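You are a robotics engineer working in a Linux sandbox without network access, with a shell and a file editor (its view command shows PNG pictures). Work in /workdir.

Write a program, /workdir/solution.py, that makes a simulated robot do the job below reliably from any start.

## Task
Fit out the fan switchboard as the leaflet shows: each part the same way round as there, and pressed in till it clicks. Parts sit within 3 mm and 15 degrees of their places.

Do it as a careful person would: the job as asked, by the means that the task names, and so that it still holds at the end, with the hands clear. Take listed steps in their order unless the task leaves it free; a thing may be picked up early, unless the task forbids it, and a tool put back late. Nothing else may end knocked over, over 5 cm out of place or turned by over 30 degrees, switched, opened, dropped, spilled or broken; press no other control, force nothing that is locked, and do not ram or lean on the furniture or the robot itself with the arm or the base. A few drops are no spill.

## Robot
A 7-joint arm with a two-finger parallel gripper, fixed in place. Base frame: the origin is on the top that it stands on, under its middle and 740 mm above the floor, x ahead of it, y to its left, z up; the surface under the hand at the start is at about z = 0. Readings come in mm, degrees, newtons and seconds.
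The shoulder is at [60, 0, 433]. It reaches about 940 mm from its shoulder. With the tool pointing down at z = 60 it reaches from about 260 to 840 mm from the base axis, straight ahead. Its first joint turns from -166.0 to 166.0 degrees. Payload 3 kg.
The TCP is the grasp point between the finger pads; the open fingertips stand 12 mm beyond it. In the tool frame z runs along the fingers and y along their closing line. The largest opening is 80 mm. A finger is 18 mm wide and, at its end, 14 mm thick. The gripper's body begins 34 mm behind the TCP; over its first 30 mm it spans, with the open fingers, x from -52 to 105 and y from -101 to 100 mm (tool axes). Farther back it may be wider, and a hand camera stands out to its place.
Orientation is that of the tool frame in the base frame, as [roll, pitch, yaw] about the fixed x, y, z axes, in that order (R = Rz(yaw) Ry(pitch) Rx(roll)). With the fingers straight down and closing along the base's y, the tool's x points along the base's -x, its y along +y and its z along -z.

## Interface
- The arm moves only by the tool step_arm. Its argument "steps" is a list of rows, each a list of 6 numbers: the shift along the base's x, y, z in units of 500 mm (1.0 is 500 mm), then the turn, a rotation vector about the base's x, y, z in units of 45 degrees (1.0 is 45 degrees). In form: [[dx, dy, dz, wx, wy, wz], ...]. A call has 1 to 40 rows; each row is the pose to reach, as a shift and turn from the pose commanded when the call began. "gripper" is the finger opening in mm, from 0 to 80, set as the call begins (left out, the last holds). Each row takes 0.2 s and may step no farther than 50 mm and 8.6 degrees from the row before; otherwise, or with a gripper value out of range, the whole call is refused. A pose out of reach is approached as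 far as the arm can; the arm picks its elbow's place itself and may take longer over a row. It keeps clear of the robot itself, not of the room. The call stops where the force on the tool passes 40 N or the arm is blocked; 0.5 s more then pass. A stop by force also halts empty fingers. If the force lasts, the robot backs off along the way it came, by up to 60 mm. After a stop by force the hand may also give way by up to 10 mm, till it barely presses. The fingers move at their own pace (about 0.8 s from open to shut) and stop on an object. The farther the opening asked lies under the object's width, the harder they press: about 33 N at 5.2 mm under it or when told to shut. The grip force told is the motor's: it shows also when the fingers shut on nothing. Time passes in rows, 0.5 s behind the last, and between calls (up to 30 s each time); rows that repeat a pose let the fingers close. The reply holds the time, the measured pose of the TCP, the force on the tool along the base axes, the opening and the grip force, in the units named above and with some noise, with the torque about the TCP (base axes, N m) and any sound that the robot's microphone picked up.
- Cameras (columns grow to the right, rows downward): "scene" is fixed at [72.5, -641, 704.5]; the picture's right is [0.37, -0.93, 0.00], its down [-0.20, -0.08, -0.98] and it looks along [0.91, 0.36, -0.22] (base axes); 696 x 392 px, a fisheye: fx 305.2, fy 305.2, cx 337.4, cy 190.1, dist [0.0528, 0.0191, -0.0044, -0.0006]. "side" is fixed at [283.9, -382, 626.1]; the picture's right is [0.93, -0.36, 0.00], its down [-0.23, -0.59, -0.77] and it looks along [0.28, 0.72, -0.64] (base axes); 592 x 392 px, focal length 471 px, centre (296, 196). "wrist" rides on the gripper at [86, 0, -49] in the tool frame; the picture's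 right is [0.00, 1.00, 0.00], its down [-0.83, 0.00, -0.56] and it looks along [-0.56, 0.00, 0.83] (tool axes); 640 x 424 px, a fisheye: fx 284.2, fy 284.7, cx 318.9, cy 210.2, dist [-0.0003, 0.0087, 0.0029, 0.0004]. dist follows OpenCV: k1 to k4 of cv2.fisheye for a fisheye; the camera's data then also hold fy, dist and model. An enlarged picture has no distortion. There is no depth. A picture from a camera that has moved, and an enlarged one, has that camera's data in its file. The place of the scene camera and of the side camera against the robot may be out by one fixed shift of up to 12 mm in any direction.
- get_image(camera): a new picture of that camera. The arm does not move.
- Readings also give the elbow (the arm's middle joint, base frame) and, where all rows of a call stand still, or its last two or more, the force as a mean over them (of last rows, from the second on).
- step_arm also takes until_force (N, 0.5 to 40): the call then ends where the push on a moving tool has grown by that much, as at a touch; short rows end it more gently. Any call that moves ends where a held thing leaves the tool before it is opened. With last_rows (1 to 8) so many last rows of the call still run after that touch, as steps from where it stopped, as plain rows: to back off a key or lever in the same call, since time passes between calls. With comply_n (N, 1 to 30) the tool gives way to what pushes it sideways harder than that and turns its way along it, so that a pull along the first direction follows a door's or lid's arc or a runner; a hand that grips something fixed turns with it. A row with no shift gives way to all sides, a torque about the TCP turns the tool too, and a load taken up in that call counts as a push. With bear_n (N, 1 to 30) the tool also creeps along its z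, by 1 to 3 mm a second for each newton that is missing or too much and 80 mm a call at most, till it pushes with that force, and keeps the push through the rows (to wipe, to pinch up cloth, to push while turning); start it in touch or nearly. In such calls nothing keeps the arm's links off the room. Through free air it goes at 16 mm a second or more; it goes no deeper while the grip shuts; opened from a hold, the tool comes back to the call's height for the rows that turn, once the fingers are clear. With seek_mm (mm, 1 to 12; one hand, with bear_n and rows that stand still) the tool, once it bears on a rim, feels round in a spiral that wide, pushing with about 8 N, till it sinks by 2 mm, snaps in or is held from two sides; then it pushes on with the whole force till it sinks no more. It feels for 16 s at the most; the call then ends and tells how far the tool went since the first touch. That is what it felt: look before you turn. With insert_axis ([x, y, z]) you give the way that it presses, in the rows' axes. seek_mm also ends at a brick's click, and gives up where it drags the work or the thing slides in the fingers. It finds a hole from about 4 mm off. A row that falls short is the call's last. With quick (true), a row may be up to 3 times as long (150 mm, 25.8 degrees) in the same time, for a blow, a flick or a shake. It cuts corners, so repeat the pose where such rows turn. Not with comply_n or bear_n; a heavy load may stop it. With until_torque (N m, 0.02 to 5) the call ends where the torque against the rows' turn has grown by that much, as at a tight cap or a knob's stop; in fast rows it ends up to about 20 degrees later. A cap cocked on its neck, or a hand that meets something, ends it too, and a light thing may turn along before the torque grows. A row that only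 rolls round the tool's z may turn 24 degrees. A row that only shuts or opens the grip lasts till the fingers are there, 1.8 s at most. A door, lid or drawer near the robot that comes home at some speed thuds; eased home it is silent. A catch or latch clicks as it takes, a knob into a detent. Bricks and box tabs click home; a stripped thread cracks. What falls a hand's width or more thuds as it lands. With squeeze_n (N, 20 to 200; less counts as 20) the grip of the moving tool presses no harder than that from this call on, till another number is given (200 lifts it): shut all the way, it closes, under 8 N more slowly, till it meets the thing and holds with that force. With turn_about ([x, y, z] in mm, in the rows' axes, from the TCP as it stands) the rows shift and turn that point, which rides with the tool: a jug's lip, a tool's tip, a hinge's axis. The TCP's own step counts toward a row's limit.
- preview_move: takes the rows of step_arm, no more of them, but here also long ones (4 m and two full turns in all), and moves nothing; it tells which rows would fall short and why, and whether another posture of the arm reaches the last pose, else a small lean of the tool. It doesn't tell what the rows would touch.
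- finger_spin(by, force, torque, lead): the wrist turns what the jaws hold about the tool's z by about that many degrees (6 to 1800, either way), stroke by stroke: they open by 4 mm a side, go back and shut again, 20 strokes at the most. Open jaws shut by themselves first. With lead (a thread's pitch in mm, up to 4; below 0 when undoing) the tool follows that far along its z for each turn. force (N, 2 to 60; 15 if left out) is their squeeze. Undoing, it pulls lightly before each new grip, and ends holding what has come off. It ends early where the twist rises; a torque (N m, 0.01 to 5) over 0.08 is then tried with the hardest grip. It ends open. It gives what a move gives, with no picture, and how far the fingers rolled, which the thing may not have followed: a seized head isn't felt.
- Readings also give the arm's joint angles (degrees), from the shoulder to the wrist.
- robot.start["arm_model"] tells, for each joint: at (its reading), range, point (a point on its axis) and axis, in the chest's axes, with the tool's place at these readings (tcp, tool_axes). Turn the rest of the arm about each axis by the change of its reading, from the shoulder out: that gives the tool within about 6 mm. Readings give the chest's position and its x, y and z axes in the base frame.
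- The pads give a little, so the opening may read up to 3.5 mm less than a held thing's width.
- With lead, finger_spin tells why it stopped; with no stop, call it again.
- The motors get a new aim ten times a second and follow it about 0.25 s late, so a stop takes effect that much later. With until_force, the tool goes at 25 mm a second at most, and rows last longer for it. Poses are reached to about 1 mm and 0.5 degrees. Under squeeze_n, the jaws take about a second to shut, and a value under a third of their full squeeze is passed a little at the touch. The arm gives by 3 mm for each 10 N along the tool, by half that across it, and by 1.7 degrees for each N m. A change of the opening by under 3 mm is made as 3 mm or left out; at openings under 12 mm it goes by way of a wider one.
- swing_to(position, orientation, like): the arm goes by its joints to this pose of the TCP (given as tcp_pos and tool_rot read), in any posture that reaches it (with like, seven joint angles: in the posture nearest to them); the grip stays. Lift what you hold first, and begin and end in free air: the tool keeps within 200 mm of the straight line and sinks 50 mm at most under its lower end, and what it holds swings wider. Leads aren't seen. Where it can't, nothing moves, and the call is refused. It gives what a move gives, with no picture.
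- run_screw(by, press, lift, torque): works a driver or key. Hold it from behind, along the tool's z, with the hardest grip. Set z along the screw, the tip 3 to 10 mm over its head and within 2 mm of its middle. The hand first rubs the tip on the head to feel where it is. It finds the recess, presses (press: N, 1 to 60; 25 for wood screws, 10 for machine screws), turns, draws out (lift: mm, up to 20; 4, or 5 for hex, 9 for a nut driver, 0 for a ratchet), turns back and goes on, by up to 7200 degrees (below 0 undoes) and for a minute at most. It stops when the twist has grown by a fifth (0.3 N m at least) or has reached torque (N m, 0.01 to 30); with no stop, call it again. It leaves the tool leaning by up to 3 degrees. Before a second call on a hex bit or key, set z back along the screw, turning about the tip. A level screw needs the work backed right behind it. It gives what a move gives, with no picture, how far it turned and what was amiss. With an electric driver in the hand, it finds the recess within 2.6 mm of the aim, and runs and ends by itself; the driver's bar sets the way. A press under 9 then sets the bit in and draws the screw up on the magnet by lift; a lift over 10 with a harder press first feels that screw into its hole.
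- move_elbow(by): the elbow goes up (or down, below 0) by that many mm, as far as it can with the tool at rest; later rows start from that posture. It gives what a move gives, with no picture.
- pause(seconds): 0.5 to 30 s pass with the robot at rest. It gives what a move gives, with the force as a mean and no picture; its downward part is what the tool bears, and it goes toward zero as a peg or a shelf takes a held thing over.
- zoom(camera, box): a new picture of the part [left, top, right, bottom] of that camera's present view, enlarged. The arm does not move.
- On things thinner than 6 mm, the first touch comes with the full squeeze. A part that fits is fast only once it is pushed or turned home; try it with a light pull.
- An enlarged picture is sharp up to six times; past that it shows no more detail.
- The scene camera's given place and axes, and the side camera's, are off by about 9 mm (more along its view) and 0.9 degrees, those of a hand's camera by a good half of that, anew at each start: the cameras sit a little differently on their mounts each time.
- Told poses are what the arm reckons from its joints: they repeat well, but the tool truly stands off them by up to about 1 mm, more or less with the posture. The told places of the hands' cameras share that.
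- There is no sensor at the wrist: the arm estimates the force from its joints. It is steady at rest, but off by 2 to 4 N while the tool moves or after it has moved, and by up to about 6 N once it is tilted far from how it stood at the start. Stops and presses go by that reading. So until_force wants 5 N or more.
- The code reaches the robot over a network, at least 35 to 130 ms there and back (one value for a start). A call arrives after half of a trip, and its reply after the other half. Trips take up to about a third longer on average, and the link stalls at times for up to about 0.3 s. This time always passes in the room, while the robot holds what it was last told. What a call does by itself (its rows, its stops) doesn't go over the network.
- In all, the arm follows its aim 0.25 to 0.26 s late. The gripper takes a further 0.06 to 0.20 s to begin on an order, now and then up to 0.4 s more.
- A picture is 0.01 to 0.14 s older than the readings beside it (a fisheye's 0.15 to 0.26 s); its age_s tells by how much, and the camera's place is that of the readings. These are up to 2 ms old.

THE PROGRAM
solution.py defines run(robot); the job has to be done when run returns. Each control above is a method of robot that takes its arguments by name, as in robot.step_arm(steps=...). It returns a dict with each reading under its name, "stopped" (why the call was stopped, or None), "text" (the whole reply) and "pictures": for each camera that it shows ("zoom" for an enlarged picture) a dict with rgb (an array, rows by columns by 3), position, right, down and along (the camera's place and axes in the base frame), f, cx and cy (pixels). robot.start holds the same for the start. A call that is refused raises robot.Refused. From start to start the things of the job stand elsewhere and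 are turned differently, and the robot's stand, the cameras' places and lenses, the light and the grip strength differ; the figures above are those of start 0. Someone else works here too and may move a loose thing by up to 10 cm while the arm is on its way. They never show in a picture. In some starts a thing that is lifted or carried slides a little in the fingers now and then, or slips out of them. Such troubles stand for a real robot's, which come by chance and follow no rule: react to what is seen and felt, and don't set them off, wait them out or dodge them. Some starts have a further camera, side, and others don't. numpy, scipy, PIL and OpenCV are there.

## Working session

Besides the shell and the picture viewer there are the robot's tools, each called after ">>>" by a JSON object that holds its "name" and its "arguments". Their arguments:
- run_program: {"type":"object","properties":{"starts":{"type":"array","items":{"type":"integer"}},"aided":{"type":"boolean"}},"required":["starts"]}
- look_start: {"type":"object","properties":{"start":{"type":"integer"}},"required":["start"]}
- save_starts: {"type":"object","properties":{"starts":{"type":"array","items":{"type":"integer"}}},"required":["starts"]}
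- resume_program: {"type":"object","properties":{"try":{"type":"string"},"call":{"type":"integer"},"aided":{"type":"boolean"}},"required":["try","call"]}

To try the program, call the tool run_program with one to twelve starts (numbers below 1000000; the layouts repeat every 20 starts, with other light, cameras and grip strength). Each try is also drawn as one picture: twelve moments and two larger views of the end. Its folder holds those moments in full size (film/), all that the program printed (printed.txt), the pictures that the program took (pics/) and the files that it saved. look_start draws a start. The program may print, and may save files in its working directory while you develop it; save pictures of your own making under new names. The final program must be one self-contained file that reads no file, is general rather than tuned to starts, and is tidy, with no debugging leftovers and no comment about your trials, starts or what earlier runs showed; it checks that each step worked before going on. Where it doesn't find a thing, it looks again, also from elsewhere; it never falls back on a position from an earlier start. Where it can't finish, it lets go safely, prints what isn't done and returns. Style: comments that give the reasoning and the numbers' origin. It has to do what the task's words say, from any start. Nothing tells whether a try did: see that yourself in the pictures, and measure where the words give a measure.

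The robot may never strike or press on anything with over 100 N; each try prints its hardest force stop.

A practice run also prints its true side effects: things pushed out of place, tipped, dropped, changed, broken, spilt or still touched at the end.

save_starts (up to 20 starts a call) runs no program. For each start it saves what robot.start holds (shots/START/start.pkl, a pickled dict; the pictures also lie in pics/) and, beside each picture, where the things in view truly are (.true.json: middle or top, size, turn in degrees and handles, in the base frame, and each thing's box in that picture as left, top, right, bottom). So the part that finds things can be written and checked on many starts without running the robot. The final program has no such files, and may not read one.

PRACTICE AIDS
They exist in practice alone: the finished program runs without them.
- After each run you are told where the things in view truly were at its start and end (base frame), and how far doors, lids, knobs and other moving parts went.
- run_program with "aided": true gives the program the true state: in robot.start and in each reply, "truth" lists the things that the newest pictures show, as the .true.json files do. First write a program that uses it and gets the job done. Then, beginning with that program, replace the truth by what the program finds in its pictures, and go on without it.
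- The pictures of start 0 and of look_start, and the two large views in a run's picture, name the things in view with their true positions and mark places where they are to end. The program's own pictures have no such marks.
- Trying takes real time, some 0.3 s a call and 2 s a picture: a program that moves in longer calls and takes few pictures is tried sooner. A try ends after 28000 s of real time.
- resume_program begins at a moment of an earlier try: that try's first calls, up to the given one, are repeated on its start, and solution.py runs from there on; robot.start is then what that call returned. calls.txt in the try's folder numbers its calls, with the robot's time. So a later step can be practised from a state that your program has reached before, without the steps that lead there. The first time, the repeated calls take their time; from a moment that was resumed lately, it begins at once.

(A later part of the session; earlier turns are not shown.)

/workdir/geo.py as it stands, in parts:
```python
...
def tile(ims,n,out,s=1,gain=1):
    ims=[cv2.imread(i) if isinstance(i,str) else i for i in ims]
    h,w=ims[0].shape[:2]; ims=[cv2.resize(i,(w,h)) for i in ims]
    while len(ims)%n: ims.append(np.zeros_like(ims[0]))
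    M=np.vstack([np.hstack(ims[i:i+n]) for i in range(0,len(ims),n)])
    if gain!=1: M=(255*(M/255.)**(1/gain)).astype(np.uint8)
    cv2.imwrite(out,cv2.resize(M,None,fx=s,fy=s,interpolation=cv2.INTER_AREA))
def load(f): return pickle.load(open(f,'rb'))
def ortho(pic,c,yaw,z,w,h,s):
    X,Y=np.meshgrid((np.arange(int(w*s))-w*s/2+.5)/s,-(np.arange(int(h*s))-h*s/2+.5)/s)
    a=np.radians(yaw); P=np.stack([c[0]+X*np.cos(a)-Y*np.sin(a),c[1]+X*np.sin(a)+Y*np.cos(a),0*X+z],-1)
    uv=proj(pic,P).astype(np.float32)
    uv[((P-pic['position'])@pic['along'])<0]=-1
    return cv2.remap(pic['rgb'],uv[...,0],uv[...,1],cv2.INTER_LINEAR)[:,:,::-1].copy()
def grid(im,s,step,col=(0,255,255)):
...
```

View /workdir/v/a.png

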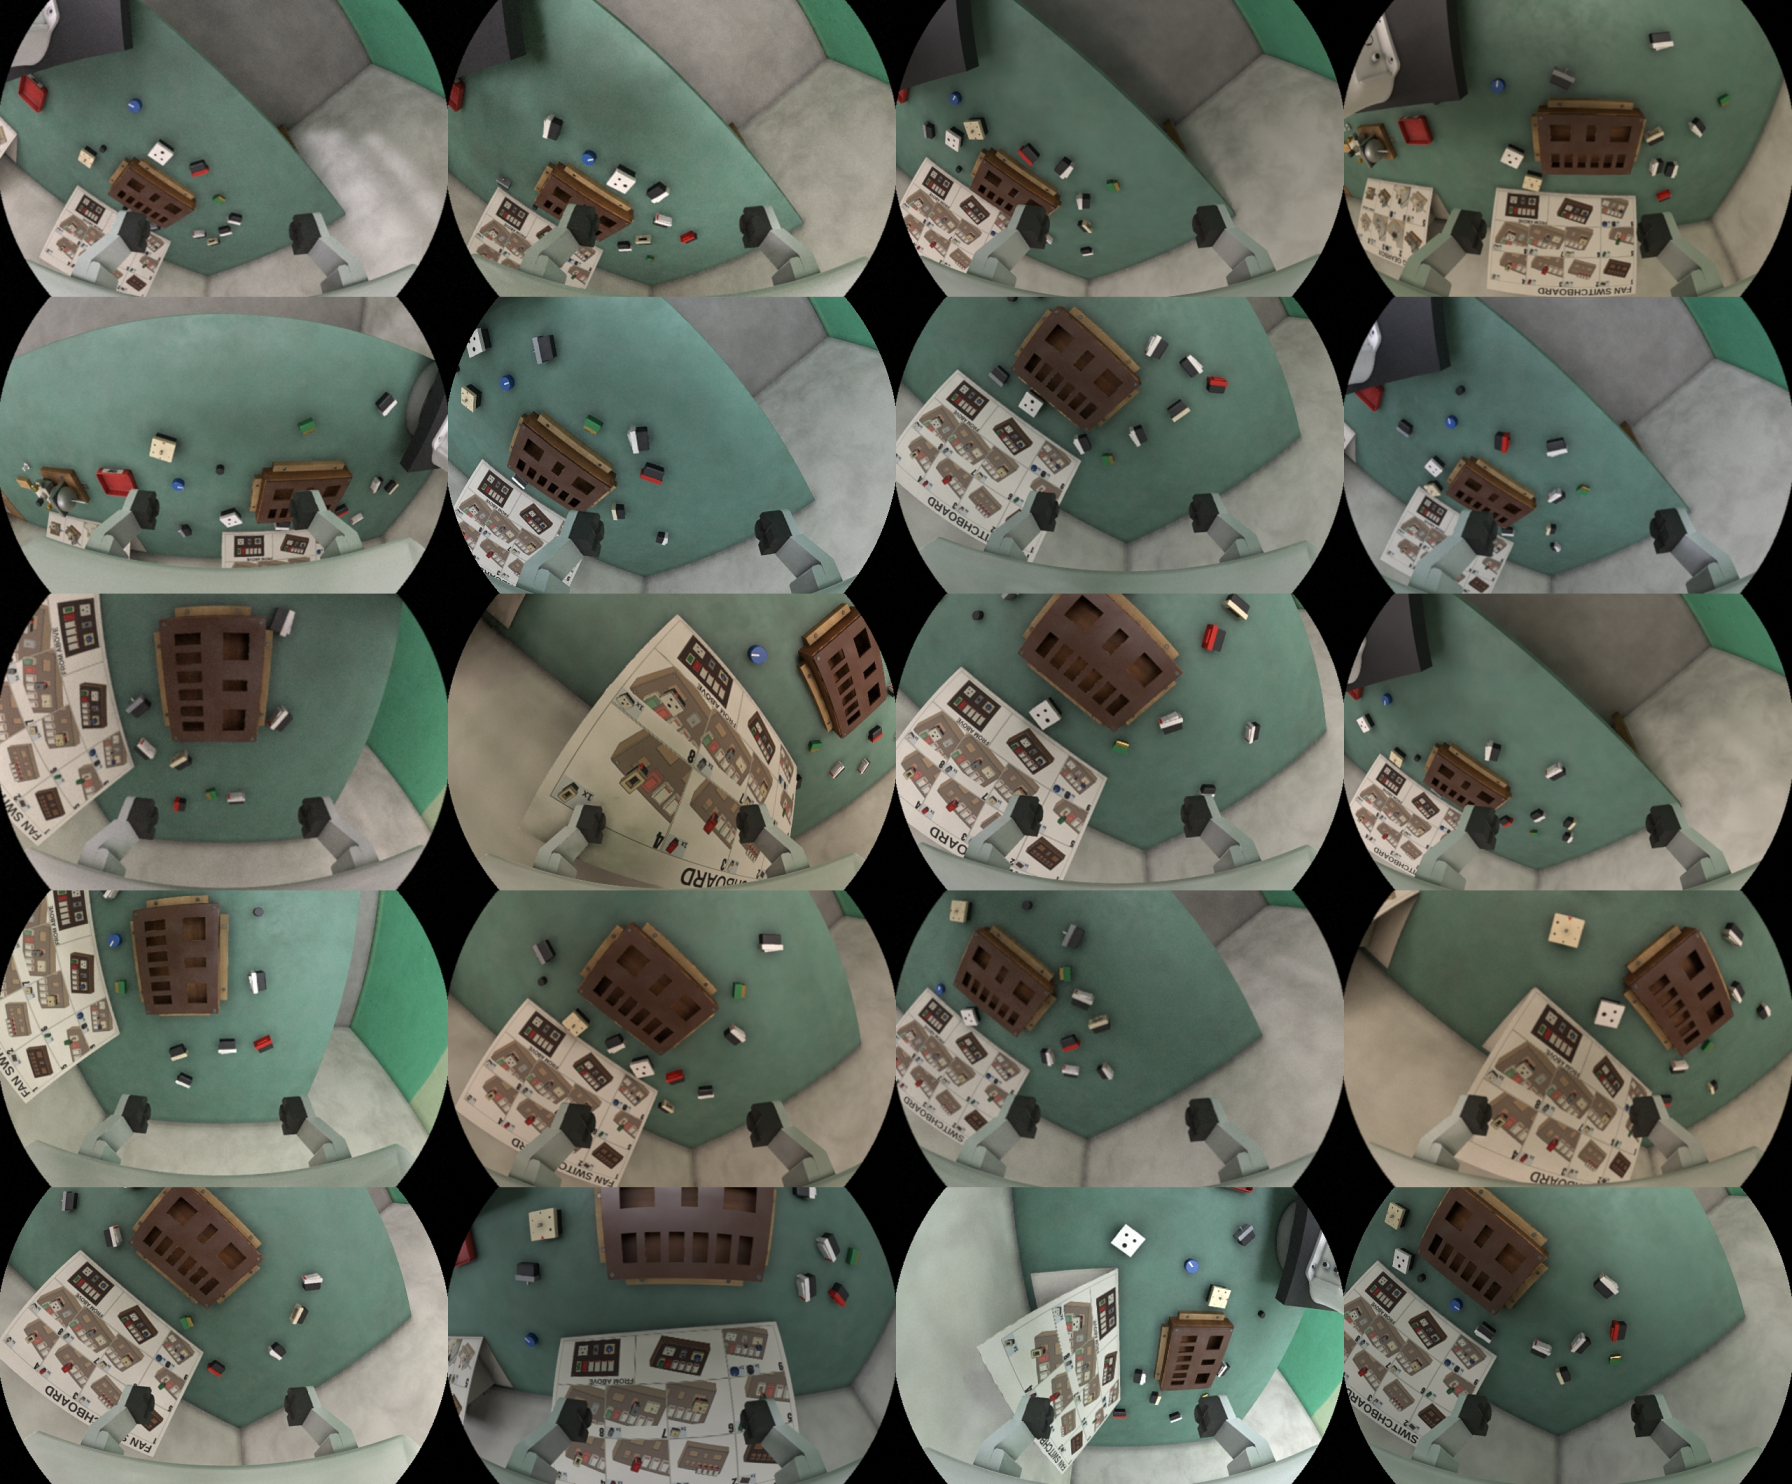

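View /workdir/v/b.png

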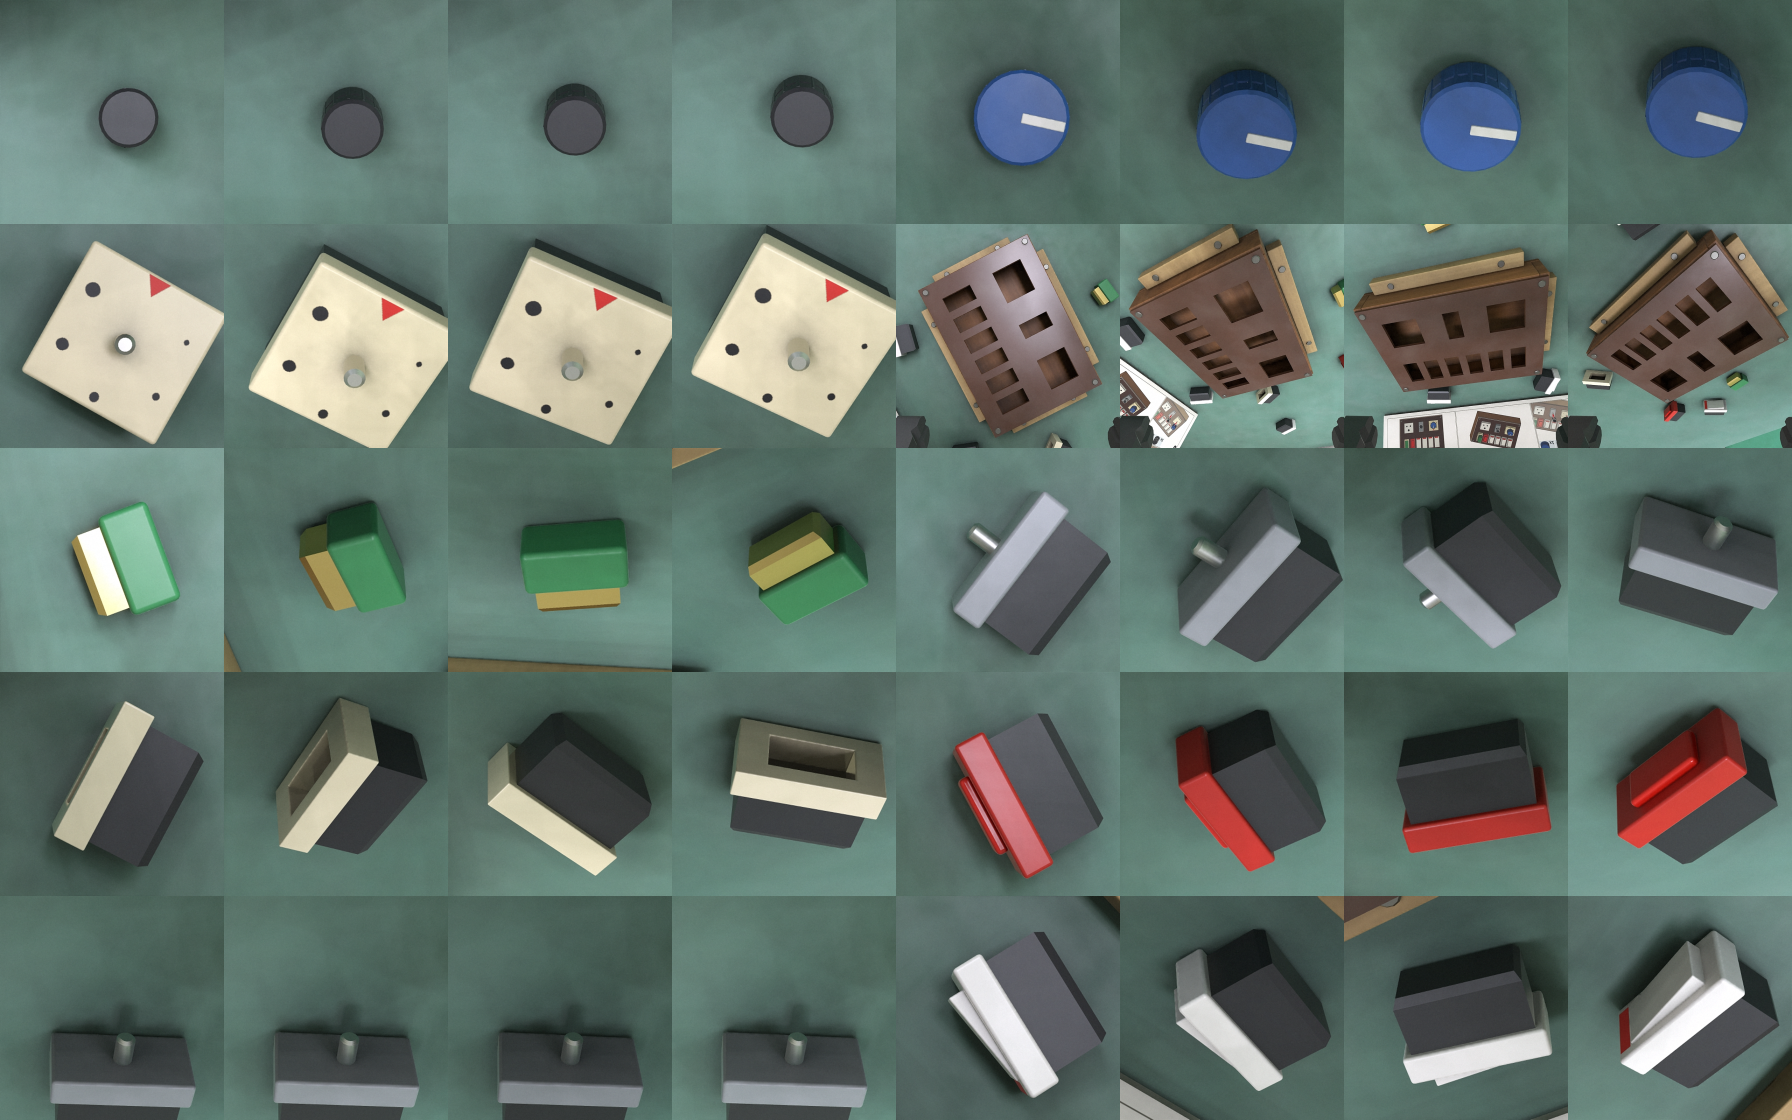

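```bash
cd /workdir && python -c "
from geo import *
tile([f'runs/006_start8/s{k}.png' for k in range(8)],4,'v/a.png',.7)
tile([f'runs/003_start8/lf_z{k}.png' for k in range(1,13)],4,'v/b.png',.7)
"; cat p4.py; cat runs/006_start8/printed.txt | cut -c1-400
```

```text
def show(tag,r): print(tag,'|',' ; '.join(l for l in r['text'].split('\n') if not l.startswith(('chest','elbow','joint'))))
def run(robot):
    a=A(robot)
    def step(tag,rows,**kw):
        a.last=robot.step_arm(steps=[[x/500,y/500,z/500,0,0,0] for x,y,z in rows],**kw); show(tag,a.last); return a.last
    T={t['name']:t for t in robot.start['truth']}
    s=T['white socket module']; c=np.array(s['centre']); yaw=np.radians(s['yaw'])
    ex=np.array([np.cos(yaw),np.sin(yaw),0]); R=down(ex)
    a.go([c[0],c[1],120],R,hold=3)
    for i in range(3): step('zero',[(0,0,0)])
    for i in range(2): step('zero3',[(0,0,0)]*3)
    for i in range(3): step('x.3',[(.3,0,0)])
    for i in range(3): step('x-.3',[(-.3,0,0)]*3)
    show('pause',robot.pause(seconds=1))
    a.snap('s0',box([319,210],200))
    a.go([c[0],c[1],35],R,mm=20,hold=2,gripper=60)
    a.snap('s1',box([319,280],130))
    step('close',[(0,0,0)]*2,gripper=0)
    step('close',[(0,0,0)]*2)
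    a.snap('s2',box([319,280],130))
    step('lift',[(0,0,20),(0,0,40),(0,0,60)])
    B=np.array([350,-283,0.]); bx=np.array([-1,0,0.]); by=np.array([0,-1,0.])
    t=B+64*bx-36.5*by
    a.go(t+[0,0,100],down(bx),hold=2)
    a.go(t+[0,0,86],down(bx),hold=2)
    a.snap('s3',box([319,280],130))
    step('down',[(0,0,-5*k) for k in range(1,8)],until_force=8)
    a.snap('s4',box([319,280],130))
    step('bear',[(0,0,0)]*10,bear_n=10,seek_mm=4)
    a.snap('s5',box([319,280],130))
    step('bear',[(0,0,0)]*10,bear_n=30)
    a.snap('s6',box([319,280],130))
    step('zero',[(0,0,0)]*3)
    step('pull',[(0,0,2*k) for k in range(1,6)],until_force=8)
    step('open',[(0,0,0)]*2,gripper=55)
    step('lift',[(0,0,20),(0,0,40),(0,0,60)])
    r=a.snap('s7',box([319,210],130))
    print([t for t in r['truth'] if 'socket' in t['name']])
go [ 137. -366.  120.] err [-0.3  0.1 -0.2] [ 0.2 -0.1  0. ] F [-0.6, -0.3, -0.1] w 80.0 None t 2.6
zero | clock: 3.4 ; tcp_pos: [136.8, -366.0, 119.9] ; tool_rot: [179.8, 0.0, 154.0] ; wrist_force: [-0.6, -0.4, -0.1] ; mean force: [-0.61, -0.34, -0.09] ; torque: [-0.04, -0.09, 0.05] ; width: 80.0 ; finger_force: 0.0
zero | clock: 4.2 ; tcp_pos: [136.8, -366.0, 119.9] ; tool_rot: [179.8, 0.0, 154.0] ; wrist_force: [-0.6, -0.3, -0.1] ; mean force: [-0.6, -0.32, -0.09] ; torque: [-0.05, -0.09, 0.05] ; width: 80.0 ; finger_force: 0.1
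zero | clock: 5.0 ; tcp_pos: [136.8, -366.0, 119.9] ; tool_rot: [179.8, 0.0, 154.0] ; wrist_force: [-0.5, -0.3, -0.1] ; mean force: [-0.58, -0.32, -0.09] ; torque: [-0.05, -0.09, 0.05] ; width: 80.0 ; finger_force: 0.1
zero3 | clock: 6.2 ; tcp_pos: [136.8, -366.0, 119.9] ; tool_rot: [179.8, 0.0, 154.0] ; wrist_force: [-0.6, -0.3, -0.1] ; mean force: [-0.58, -0.33, -0.09] ; torque: [-0.05, -0.09, 0.05] ; width: 80.0 ; finger_force: 0.0
zero3 | clock: 7.4 ; tcp_pos: [136.8, -366.0, 119.9] ; tool_rot: [179.8, 0.0, 154.0] ; wrist_force: [-0.6, -0.4, 0.0] ; mean force: [-0.58, -0.33, -0.11] ; torque: [-0.04, -0.09, 0.05] ; width: 80.0 ; finger_force: 0.0
x.3 | clock: 8.2 ; tcp_pos: [136.8, -366.0, 119.9] ; tool_rot: [179.8, 0.0, 154.0] ; wrist_force: [-0.5, -0.4, -0.1] ; torque: [-0.04, -0.09, 0.06] ; width: 80.0 ; finger_force: 0.2
x.3 | clock: 9.0 ; tcp_pos: [136.8, -366.0, 119.9] ; tool_rot: [179.8, 0.0, 154.0] ; wrist_force: [-0.5, -0.3, -0.1] ; torque: [-0.05, -0.09, 0.05] ; width: 80.0 ; finger_force: 0.0
x.3 | clock: 9.8 ; tcp_pos: [138.4, -366.0, 119.6] ; tool_rot: [179.8, 0.0, 154.0] ; wrist_force: [-0.6, -0.2, -0.4] ; torque: [-0.1, -0.08, 0.03] ; width: 80.0 ; finger_force: 0.0
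x-.3 | clock: 10.9 ; tcp_pos: [138.4, -366.0, 119.7] ; tool_rot: [179.8, 0.0, 154.0] ; wrist_force: [-0.6, -0.3, -0.4] ; mean force: [-0.59, -0.28, -0.41] ; torque: [-0.1, -0.08, 0.03] ; width: 80.0 ; finger_force: 0.1
x-.3 | clock: 12.2 ; tcp_pos: [136.9, -365.7, 119.7] ; tool_rot: [179.8, 0.0, 154.0] ; wrist_force: [-0.7, -0.7, -0.7] ; mean force: [-0.77, -0.73, -0.72] ; torque: [-0.05, -0.18, -0.01] ; width: 80.0 ; finger_force: 0.0
x-.3 | clock: 13.3 ; tcp_pos: [136.9, -365.7, 119.6] ; tool_rot: [179.8, 0.0, 154.0] ; wrist_force: [-0.7, -0.7, -0.7] ; mean force: [-0.75, -0.73, -0.72] ; torque: [-0.05, -0.18, -0.02] ; width: 80.0 ; finger_force: 0.1
pause | clock: 14.9 ; tcp_pos: [136.9, -365.7, 119.6] ; tool_rot: [179.8, 0.0, 154.0] ; wrist_force: [-0.7, -0.8, -0.7] ; mean force: [-0.74, -0.73, -0.7] ; torque: [-0.04, -0.19, -0.02] ; width: 80.0 ; finger_force: 0.0
go [ 137. -366.   35.] err [ 0.2 -0.1  0.2] [-0.4  0.2 -0.1] F [-0.9, -0.3, 0.1] w 60.0 None t 17.1
close | clock: 18.6 ; tcp_pos: [137.2, -365.9, 35.2] ; tool_rot: [-179.6, 0.0, 153.9] ; wrist_force: [-0.8, -0.3, 0.3] ; mean force: [-0.81, -0.29, 0.22] ; torque: [-0.03, -0.07, 0.12] ; width: 44.2 ; finger_force: 27.8
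close | clock: 19.6 ; tcp_pos: [137.2, -365.9, 35.2] ; tool_rot: [-179.6, 0.0, 153.9] ; wrist_force: [-0.8, -0.3, 0.4] ; mean force: [-0.79, -0.3, 0.23] ; torque: [-0.04, -0.07, 0.12] ; width: 44.2 ; finger_force: 28.2
lift | clock: 20.9 ; tcp_pos: [137.3, -366.0, 95.3] ; tool_rot: [-179.6, 0.0, 153.9] ; wrist_force: [-0.5, -2.1, -1.0] ; torque: [0.06, -0.17, 0.05] ; width: 44.2 ; finger_force: 28.0
go [ 286.  -246.5  100. ] err [-0.2  0.1  0.2] [ 0.1 -0.1  0. ] F [-0.2, 0.0, 0.5] w 44.2 None t 22.9
go [ 286.  -246.5   86. ] err [ 0.   0.2 -0.3] [ 0.1 -0.1  0. ] F [-0.6, -1.7, -1.1] w 44.2 None t 24.1
down | clock: 25.8 ; tcp_pos: [286.3, -246.9, 71.8] ; tool_rot: [179.9, 0.1, 180.0] ; wrist_force: [0.9, -1.1, -1.0] ; torque: [-0.04, 0.03, 0.03] ; width: 44.2 ; finger_force: 28.0 ; stopped in row 5: the force on the tool changed by as much as was asked; the commanded pose now lies on the row's line, as far along as the tool got
bear | clock: 28.8 ; tcp_pos: [286.7, -247.0, 59.0] ; tool_rot: [-179.6, 0.1, -180.0] ; wrist_force: [-0.3, -1.1, -0.2] ; mean force: [-0.06, -0.59, 4.19] ; torque: [0.15, -0.14, 0.12] ; width: 44.2 ; finger_force: 28.2 ; the tool went since the first touch: [-0.2, 0.2, -0.9] ; heard: snap ; stopped in row 10: it sank and bears again, or is held from two sides; the commanded pose is now the measur
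bear | clock: 31.6 ; tcp_pos: [286.7, -247.1, 58.9] ; tool_rot: [-179.6, 0.1, -179.9] ; wrist_force: [-4.8, 4.6, 30.6] ; mean force: [-4.4, 4.1, 27.56] ; torque: [0.27, -0.05, 0.11] ; width: 44.2 ; finger_force: 27.7
zero | clock: 32.9 ; tcp_pos: [286.7, -247.1, 58.9] ; tool_rot: [-179.6, 0.1, -179.9] ; wrist_force: [-4.7, 4.5, 30.4] ; mean force: [-4.75, 4.52, 30.39] ; torque: [0.28, -0.04, 0.11] ; width: 44.2 ; finger_force: 28.1
pull | clock: 34.5 ; tcp_pos: [286.7, -247.1, 58.9] ; tool_rot: [-179.7, 0.1, -179.9] ; wrist_force: [-0.8, -0.4, 0.5] ; torque: [0.15, -0.14, 0.11] ; width: 44.2 ; finger_force: 28.4
open | clock: 35.7 ; tcp_pos: [286.7, -247.1, 58.9] ; tool_rot: [-179.7, 0.1, -179.9] ; wrist_force: [-0.5, -0.6, -0.5] ; mean force: [-0.47, -0.62, -0.34] ; torque: [0.11, -0.11, 0.11] ; width: 55.2 ; finger_force: 0.1
lift | clock: 36.9 ; tcp_pos: [286.6, -246.6, 119.6] ; tool_rot: [-179.7, 0.2, 180.0] ; wrist_force: [0.5, 0.2, -1.2] ; torque: [0.0, 0.02, -0.04] ; width: 55.2 ; finger_force: 0.0
[{'name': 'white socket module', 'centre': [286.0, -246.0, 39.0], 'size': [46.0, 45.0, 30.0], 'yaw': -180.0, 'tilt': 0, 'foot_top_z': [24.0, 54.0]}]
```

View /workdir/v/a.png

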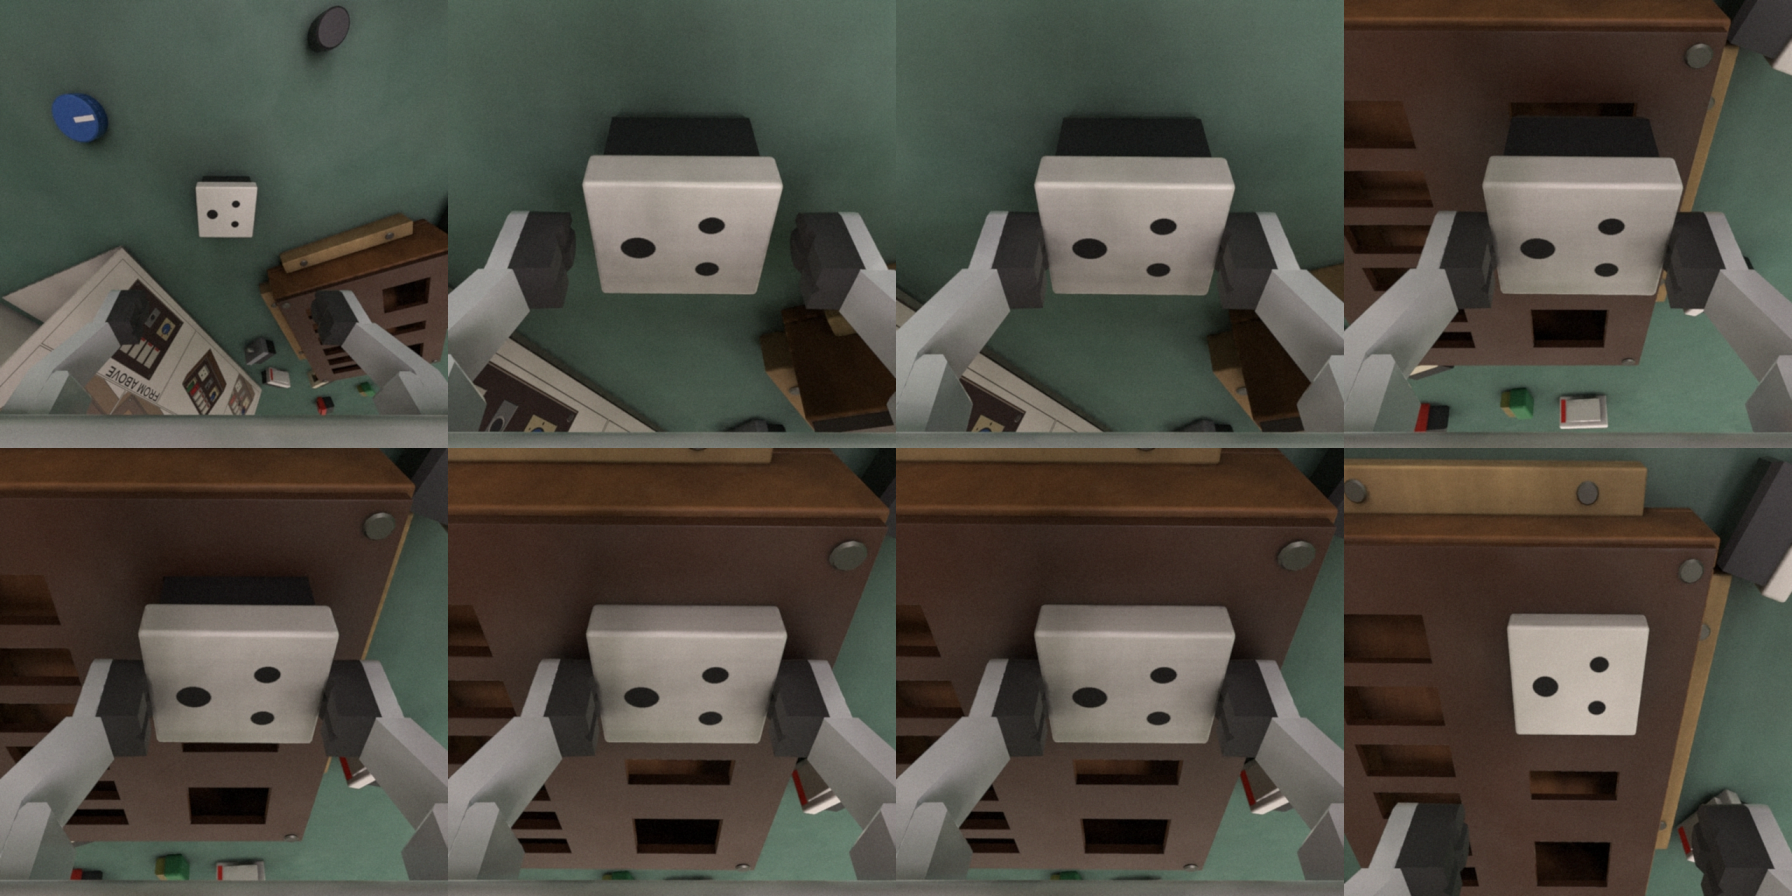

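View /workdir/v/b.png

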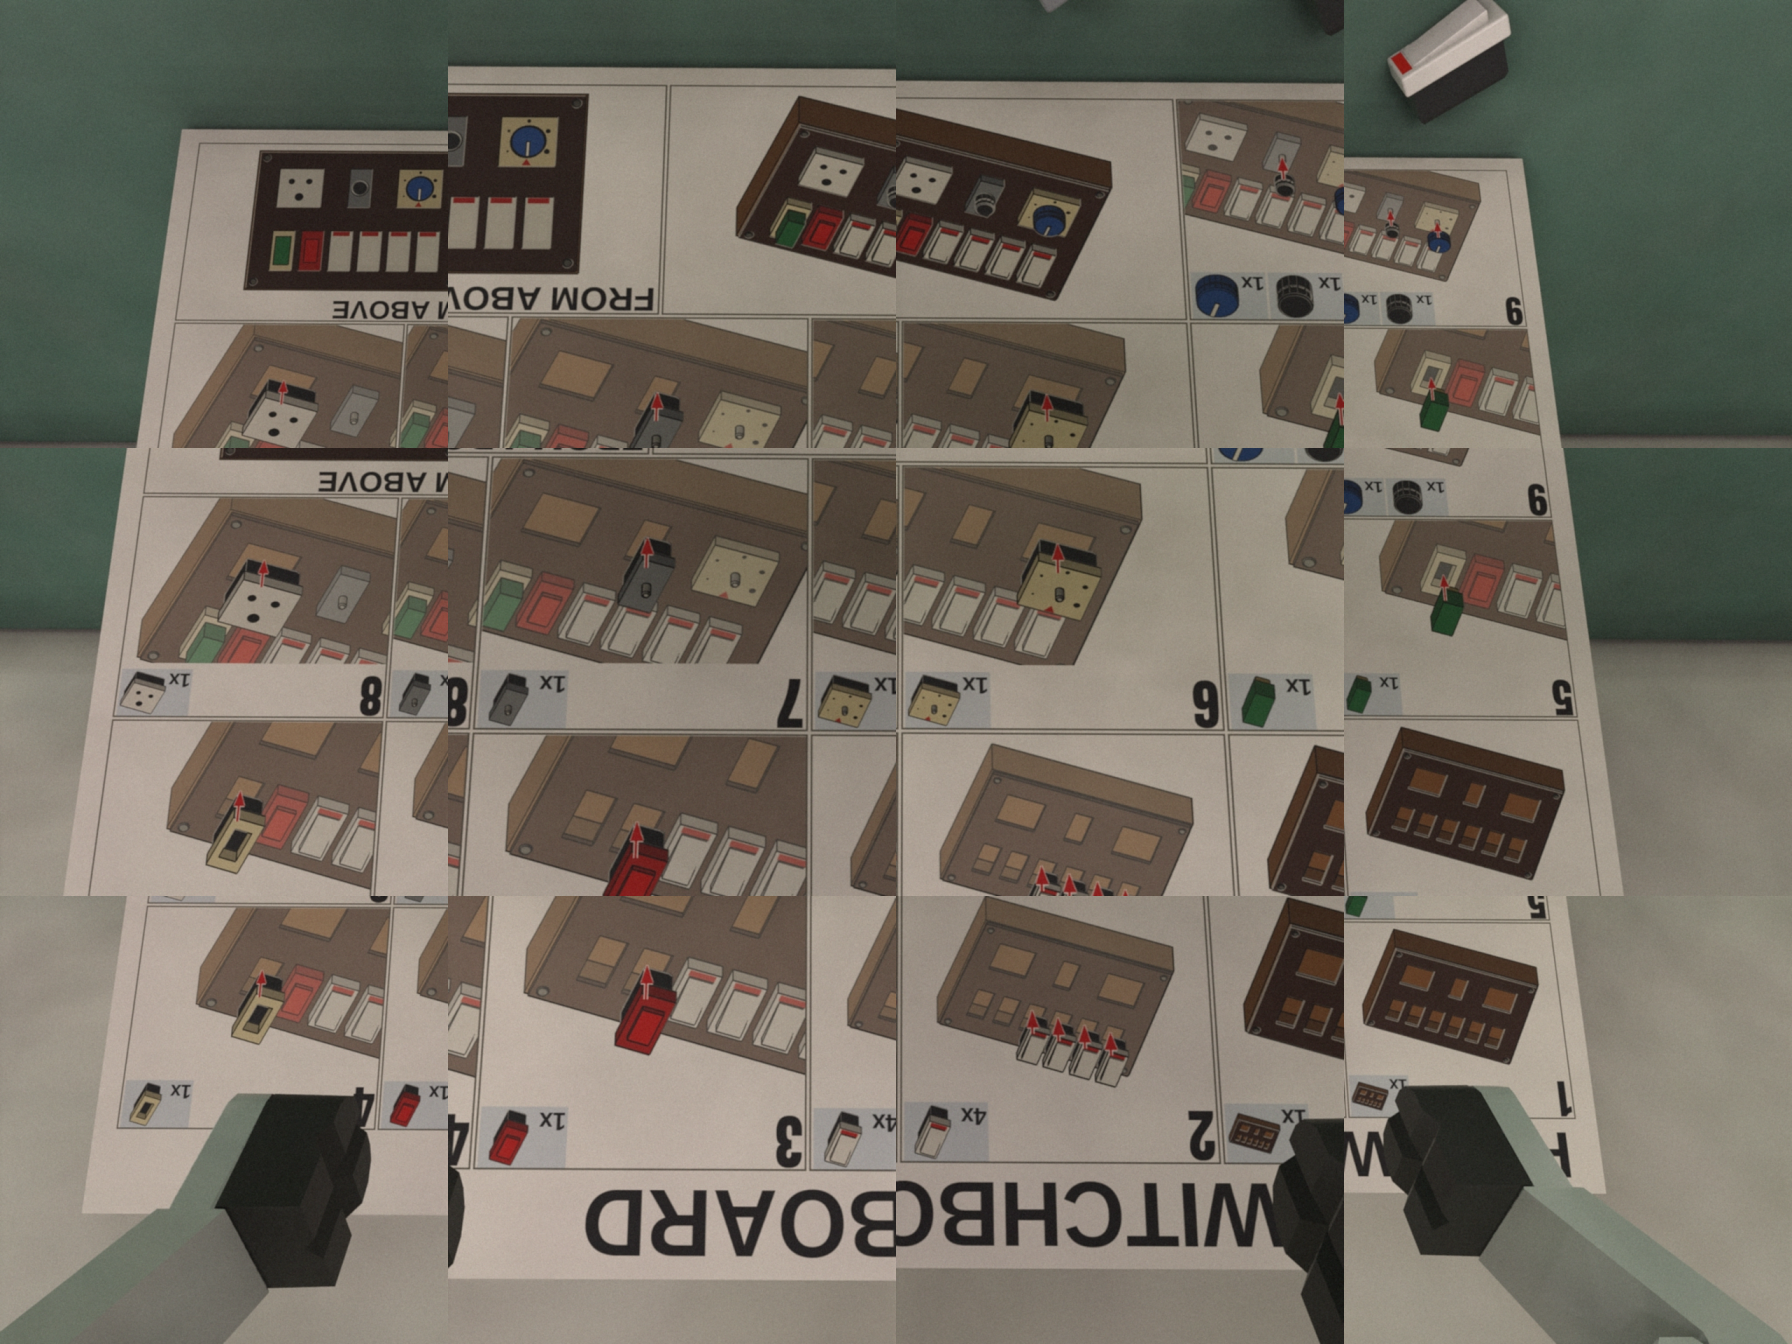

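```bash
mkdir -p /workdir/src && cd /workdir && df -h . | tail -1 && cat > src/s1_geometry.py <<'EOF'
"""Fit out the fan switchboard as its leaflet shows.

Only the wrist camera is used. The board is found first and serves to calibrate
that camera; then the bench is searched for the parts. A part that lies on its
side is stood up on a free spot, taken again from above, lined up with its seat
in one picture that shows both, and pressed in till it clicks.

Lengths are in mm, angles in degrees, forces in N. A pose is a 4 x 4 matrix, in
the robot's base frame unless said otherwise.
"""
import itertools

import cv2
import numpy as np
from scipy import fft, ndimage
from scipy.spatial import ConvexHull
from scipy.spatial.transform import Rotation


class Setback(Exception):
    """A step did not work out; the caller looks again and tries anew."""


# ---------------------------------------------------------------- geometry

X, Y, Z = np.eye(3)


def dot(a, b):
    return np.sum(a * b, -1)


def norm(v):
    return np.linalg.norm(v, axis=-1)


def unit(v):
    v = np.asarray(v, float)
    return v / np.maximum(norm(v), 1e-12)[..., None]


def heading(degrees):
    """The level unit vector (or vectors) at this bearing."""
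    a = np.radians(degrees)
    return np.stack([np.cos(a), np.sin(a), 0 * a], -1)


def bearing(v):
    return np.degrees(np.arctan2(v[..., 1], v[..., 0]))


def wrap(degrees):
    return (degrees + 180) % 360 - 180


def frame(origin, axes):
    T = np.eye(4)
    T[:3, :3], T[:3, 3] = axes, origin
    return T


def pose(shift=(0, 0, 0), turn=(0, 0, 0)):
    """The pose with this origin, turned by this rotation vector."""
    return frame(shift, Rotation.from_rotvec(turn, degrees=True).as_matrix())


def turn_of(T):
    return Rotation.from_matrix(T[..., :3, :3]).as_rotvec(degrees=True)


def inverse(T):
    return np.linalg.inv(T)


def apply(T, points):
    return points @ np.swapaxes(T[..., :3, :3], -1, -2) + (T[:3, 3] if T.ndim == 2 else T[:, None, :3, 3])


def raised(T, height):
    return pose(height * Z) @ T


def difference(a, b):
    """The shift and the rotation vector that lead from pose a to pose b."""
    return b[:3, 3] - a[:3, 3], turn_of(b @ inverse(a))


def tipping(a, b):
    """The shortest rotation vector that turns direction a into direction b."""
    axis = np.cross(a, b)
    angle = np.degrees(np.arctan2(norm(axis), a @ b))
    return (unit(axis) if norm(axis) > 1e-9 else Y) * angle


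class Solid:
    """A convex body of one colour: the hull of `core`, rounded off by `fillet`."""

    def __init__(self, core, colour=None, fillet=0.0):
        core = np.array(core, float)
        self.colour, self.fillet = colour, fillet
        low, high = core.min(0), core.max(0)
        self.corners = core + fillet * (2 * core - low - high) / (high - low)
        hull = ConvexHull(core)
        self.volume = hull.volume
        self.planes = np.unique(hull.equations.round(5), axis=0)
        self.faces = []
        for plane in self.planes:
            face = self.corners[abs(core @ plane[:3] + plane[3]) < 0.01]
            spokes = face - face.mean(0)
            angles = np.arctan2(np.cross(spokes[0], spokes) @ plane[:3], spokes @ spokes[0])
            self.faces.append(face[np.argsort(angles)])
        normals = hull.equations[:, :3]
        self.edges = np.array([
            (core[triangle[k - 1]], core[triangle[k - 2]], normals[i], normals[j])
            for i, triangle in enumerate(hull.simplices) for k, j in enumerate(hull.neighbors[i])
            if j > i and normals[i] @ normals[j] < 0.9999])

    def hides(self, points, eye, margin=0.0):
        """Whether the sight line from the eye to each point runs through the solid."""
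        outside = points @ self.planes[:, :3].T + self.planes[:, 3] - 0.7 * self.fillet - margin + 0.02
        rate = (eye - points) @ self.planes[:, :3].T
        crossing = -outside / np.where(rate == 0, 1e-9, rate)
        return np.where(rate < 0, crossing, 0).max(1).clip(0) < np.where(rate >= 0, crossing, 1).min(1)


def block(width, length, bottom, top, colour=None, fillet=0.0, at=(0, 0)):
    return Solid([(at[0] + a * (width / 2 - fillet), at[1] + b * (length / 2 - fillet), z)
                  for a in (-1, 1) for b in (-1, 1) for z in (bottom + fillet, top - fillet)], colour, fillet)


def plug(width, length, height, chamfer, chamfer_height, colour):
    """A block whose lower edges are chamfered, to lead it into its hole."""
    return Solid([(a * (width / 2 - inset), b * (length / 2 - inset), z) for a in (-1, 1) for b in (-1, 1)
                  for inset, z in ((chamfer, 0), (0, chamfer_height), (0, height))], colour)


def drum(diameter, bottom, top, colour=None, fillet=0.0, at=(0, 0), sides=24):
    ring = heading(np.arange(sides) * 360 / sides) * (diameter / 2 - fillet)
    return Solid([(at[0] + x, at[1] + y, z) for x, y, _ in ring for z in (bottom + fillet, top - fillet)],
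                 colour, fillet)


def outline(solids, eye, spacing):
    """Points on the outlines and sharp creases that the eye sees, and the ways across those lines."""
    points, across = [], []
    for solid in solids:
        start, end, left, right = solid.edges.transpose(1, 0, 2)
        sight = unit(eye - start)
        left_seen, right_seen = dot(left, sight) > 0, dot(right, sight) > 0
        crease = left_seen & (dot(left, right) < 0.85) & (solid.fillet < 0.4)
        side = np.cross(end - start, sight)
        counts = np.maximum(1, norm(side) // spacing).astype(int) * ((left_seen != right_seen) | crease)
        edge = np.repeat(np.arange(len(counts)), counts)
        along = (np.arange(len(edge)) - (np.cumsum(counts) - counts)[edge] + 0.5) / counts[edge]
        outward = (unit(side) * np.where(dot(side, left + right) > 0, 1, -1)[:, None])[edge]
        spots = start[edge] + (end - start)[edge] * along[:, None] + solid.fillet * outward
        seen = np.ones(len(edge), bool)
        for other in solids:
            if other is not solid:
                seen &= ~other.hides(spots, eye)
        points.append(spots[seen])
        across.append(outward[seen])
    return np.vstack(points), np.vstack(across)


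EOF
cat > t_marks.py <<'EOF'
from geo import *
import numpy as np
ims=[]
d='runs/005_start5/'
for f,c,yaw,z in ((d+'cream_fan_regulator0.pkl',(293,-41),53,30),(d+'blue_regulator_knob0.pkl',(281,88),5,16),('runs/006_start8/s7.pkl',(286,-246),180,54),(d+'black_dimmer_knob0.pkl',(219,-86),83,16)):
    ims.append(grid(ortho(load(f)['pic'],c,yaw,z,70,70,10),10,5))
tile(ims,2,'v/a.png',1)
EOF
python t_marks.py; python -c "
from geo import *
p=load('runs/006_start8/s7.pkl')['pic']; print({k:v for k,v in p.items() if k!='rgb'})
s=load('shots/3/start.pkl'); print({k:v for k,v in s.items() if k not in('pictures','text','arm_model')}); print({k:v for k,v in s['pictures']['wrist'].items() if k!='rgb'})"
```

```text
/dev/vda        252G  1.9G   80G   3% /
{'position': array([ 200.7, -244.9,  167.8]), 'right': array([-4.0e-04,  1.0e+00, -5.4e-03]), 'down': array([0.8264, 0.0033, 0.5631]), 'along': array([ 0.5631, -0.0042, -0.8264]), 'f': 600.4, 'cx': 319.6, 'cy': 320.4, 'age_s': 0.239}
{'stopped': None, 'clock': 0.0, 'tcp_pos': [123.3, 398.0, 351.6], 'tool_rot': [-180.0, 0.0, -180.0], 'wrist_force': [0.0, 0.0, 0.0], 'torque': [0.0, 0.0, 0.0], 'width': 80.2, 'finger_force': 0.0, 'joint angles': [78.3, -18.7, 2.7, 151.5, 1.2, 47.2, 80.0], 'elbow': [52.0, -22.1, 759.0], 'chest position': [0.0, -0.0, 433.2], 'chest axes': [[1.0, 0.0004, 0.0], [-0.0004, 1.0, 0.0], [0.0, 0.0, 1.0]]}
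{'position': array([ 38.8, 397.7, 400.3]), 'right': array([-0.0017,  1.    ,  0.0014]), 'down': array([8.271e-01, 6.000e-04, 5.621e-01]), 'along': array([ 0.5621,  0.002 , -0.8271]), 'f': 284.2, 'cx': 318.9, 'cy': 210.2, 'fy': 284.7, 'dist': array([-0.0003,  0.0087,  0.0029,  0.0004]), 'model': 'fisheye', 'age_s': 0.252}
```

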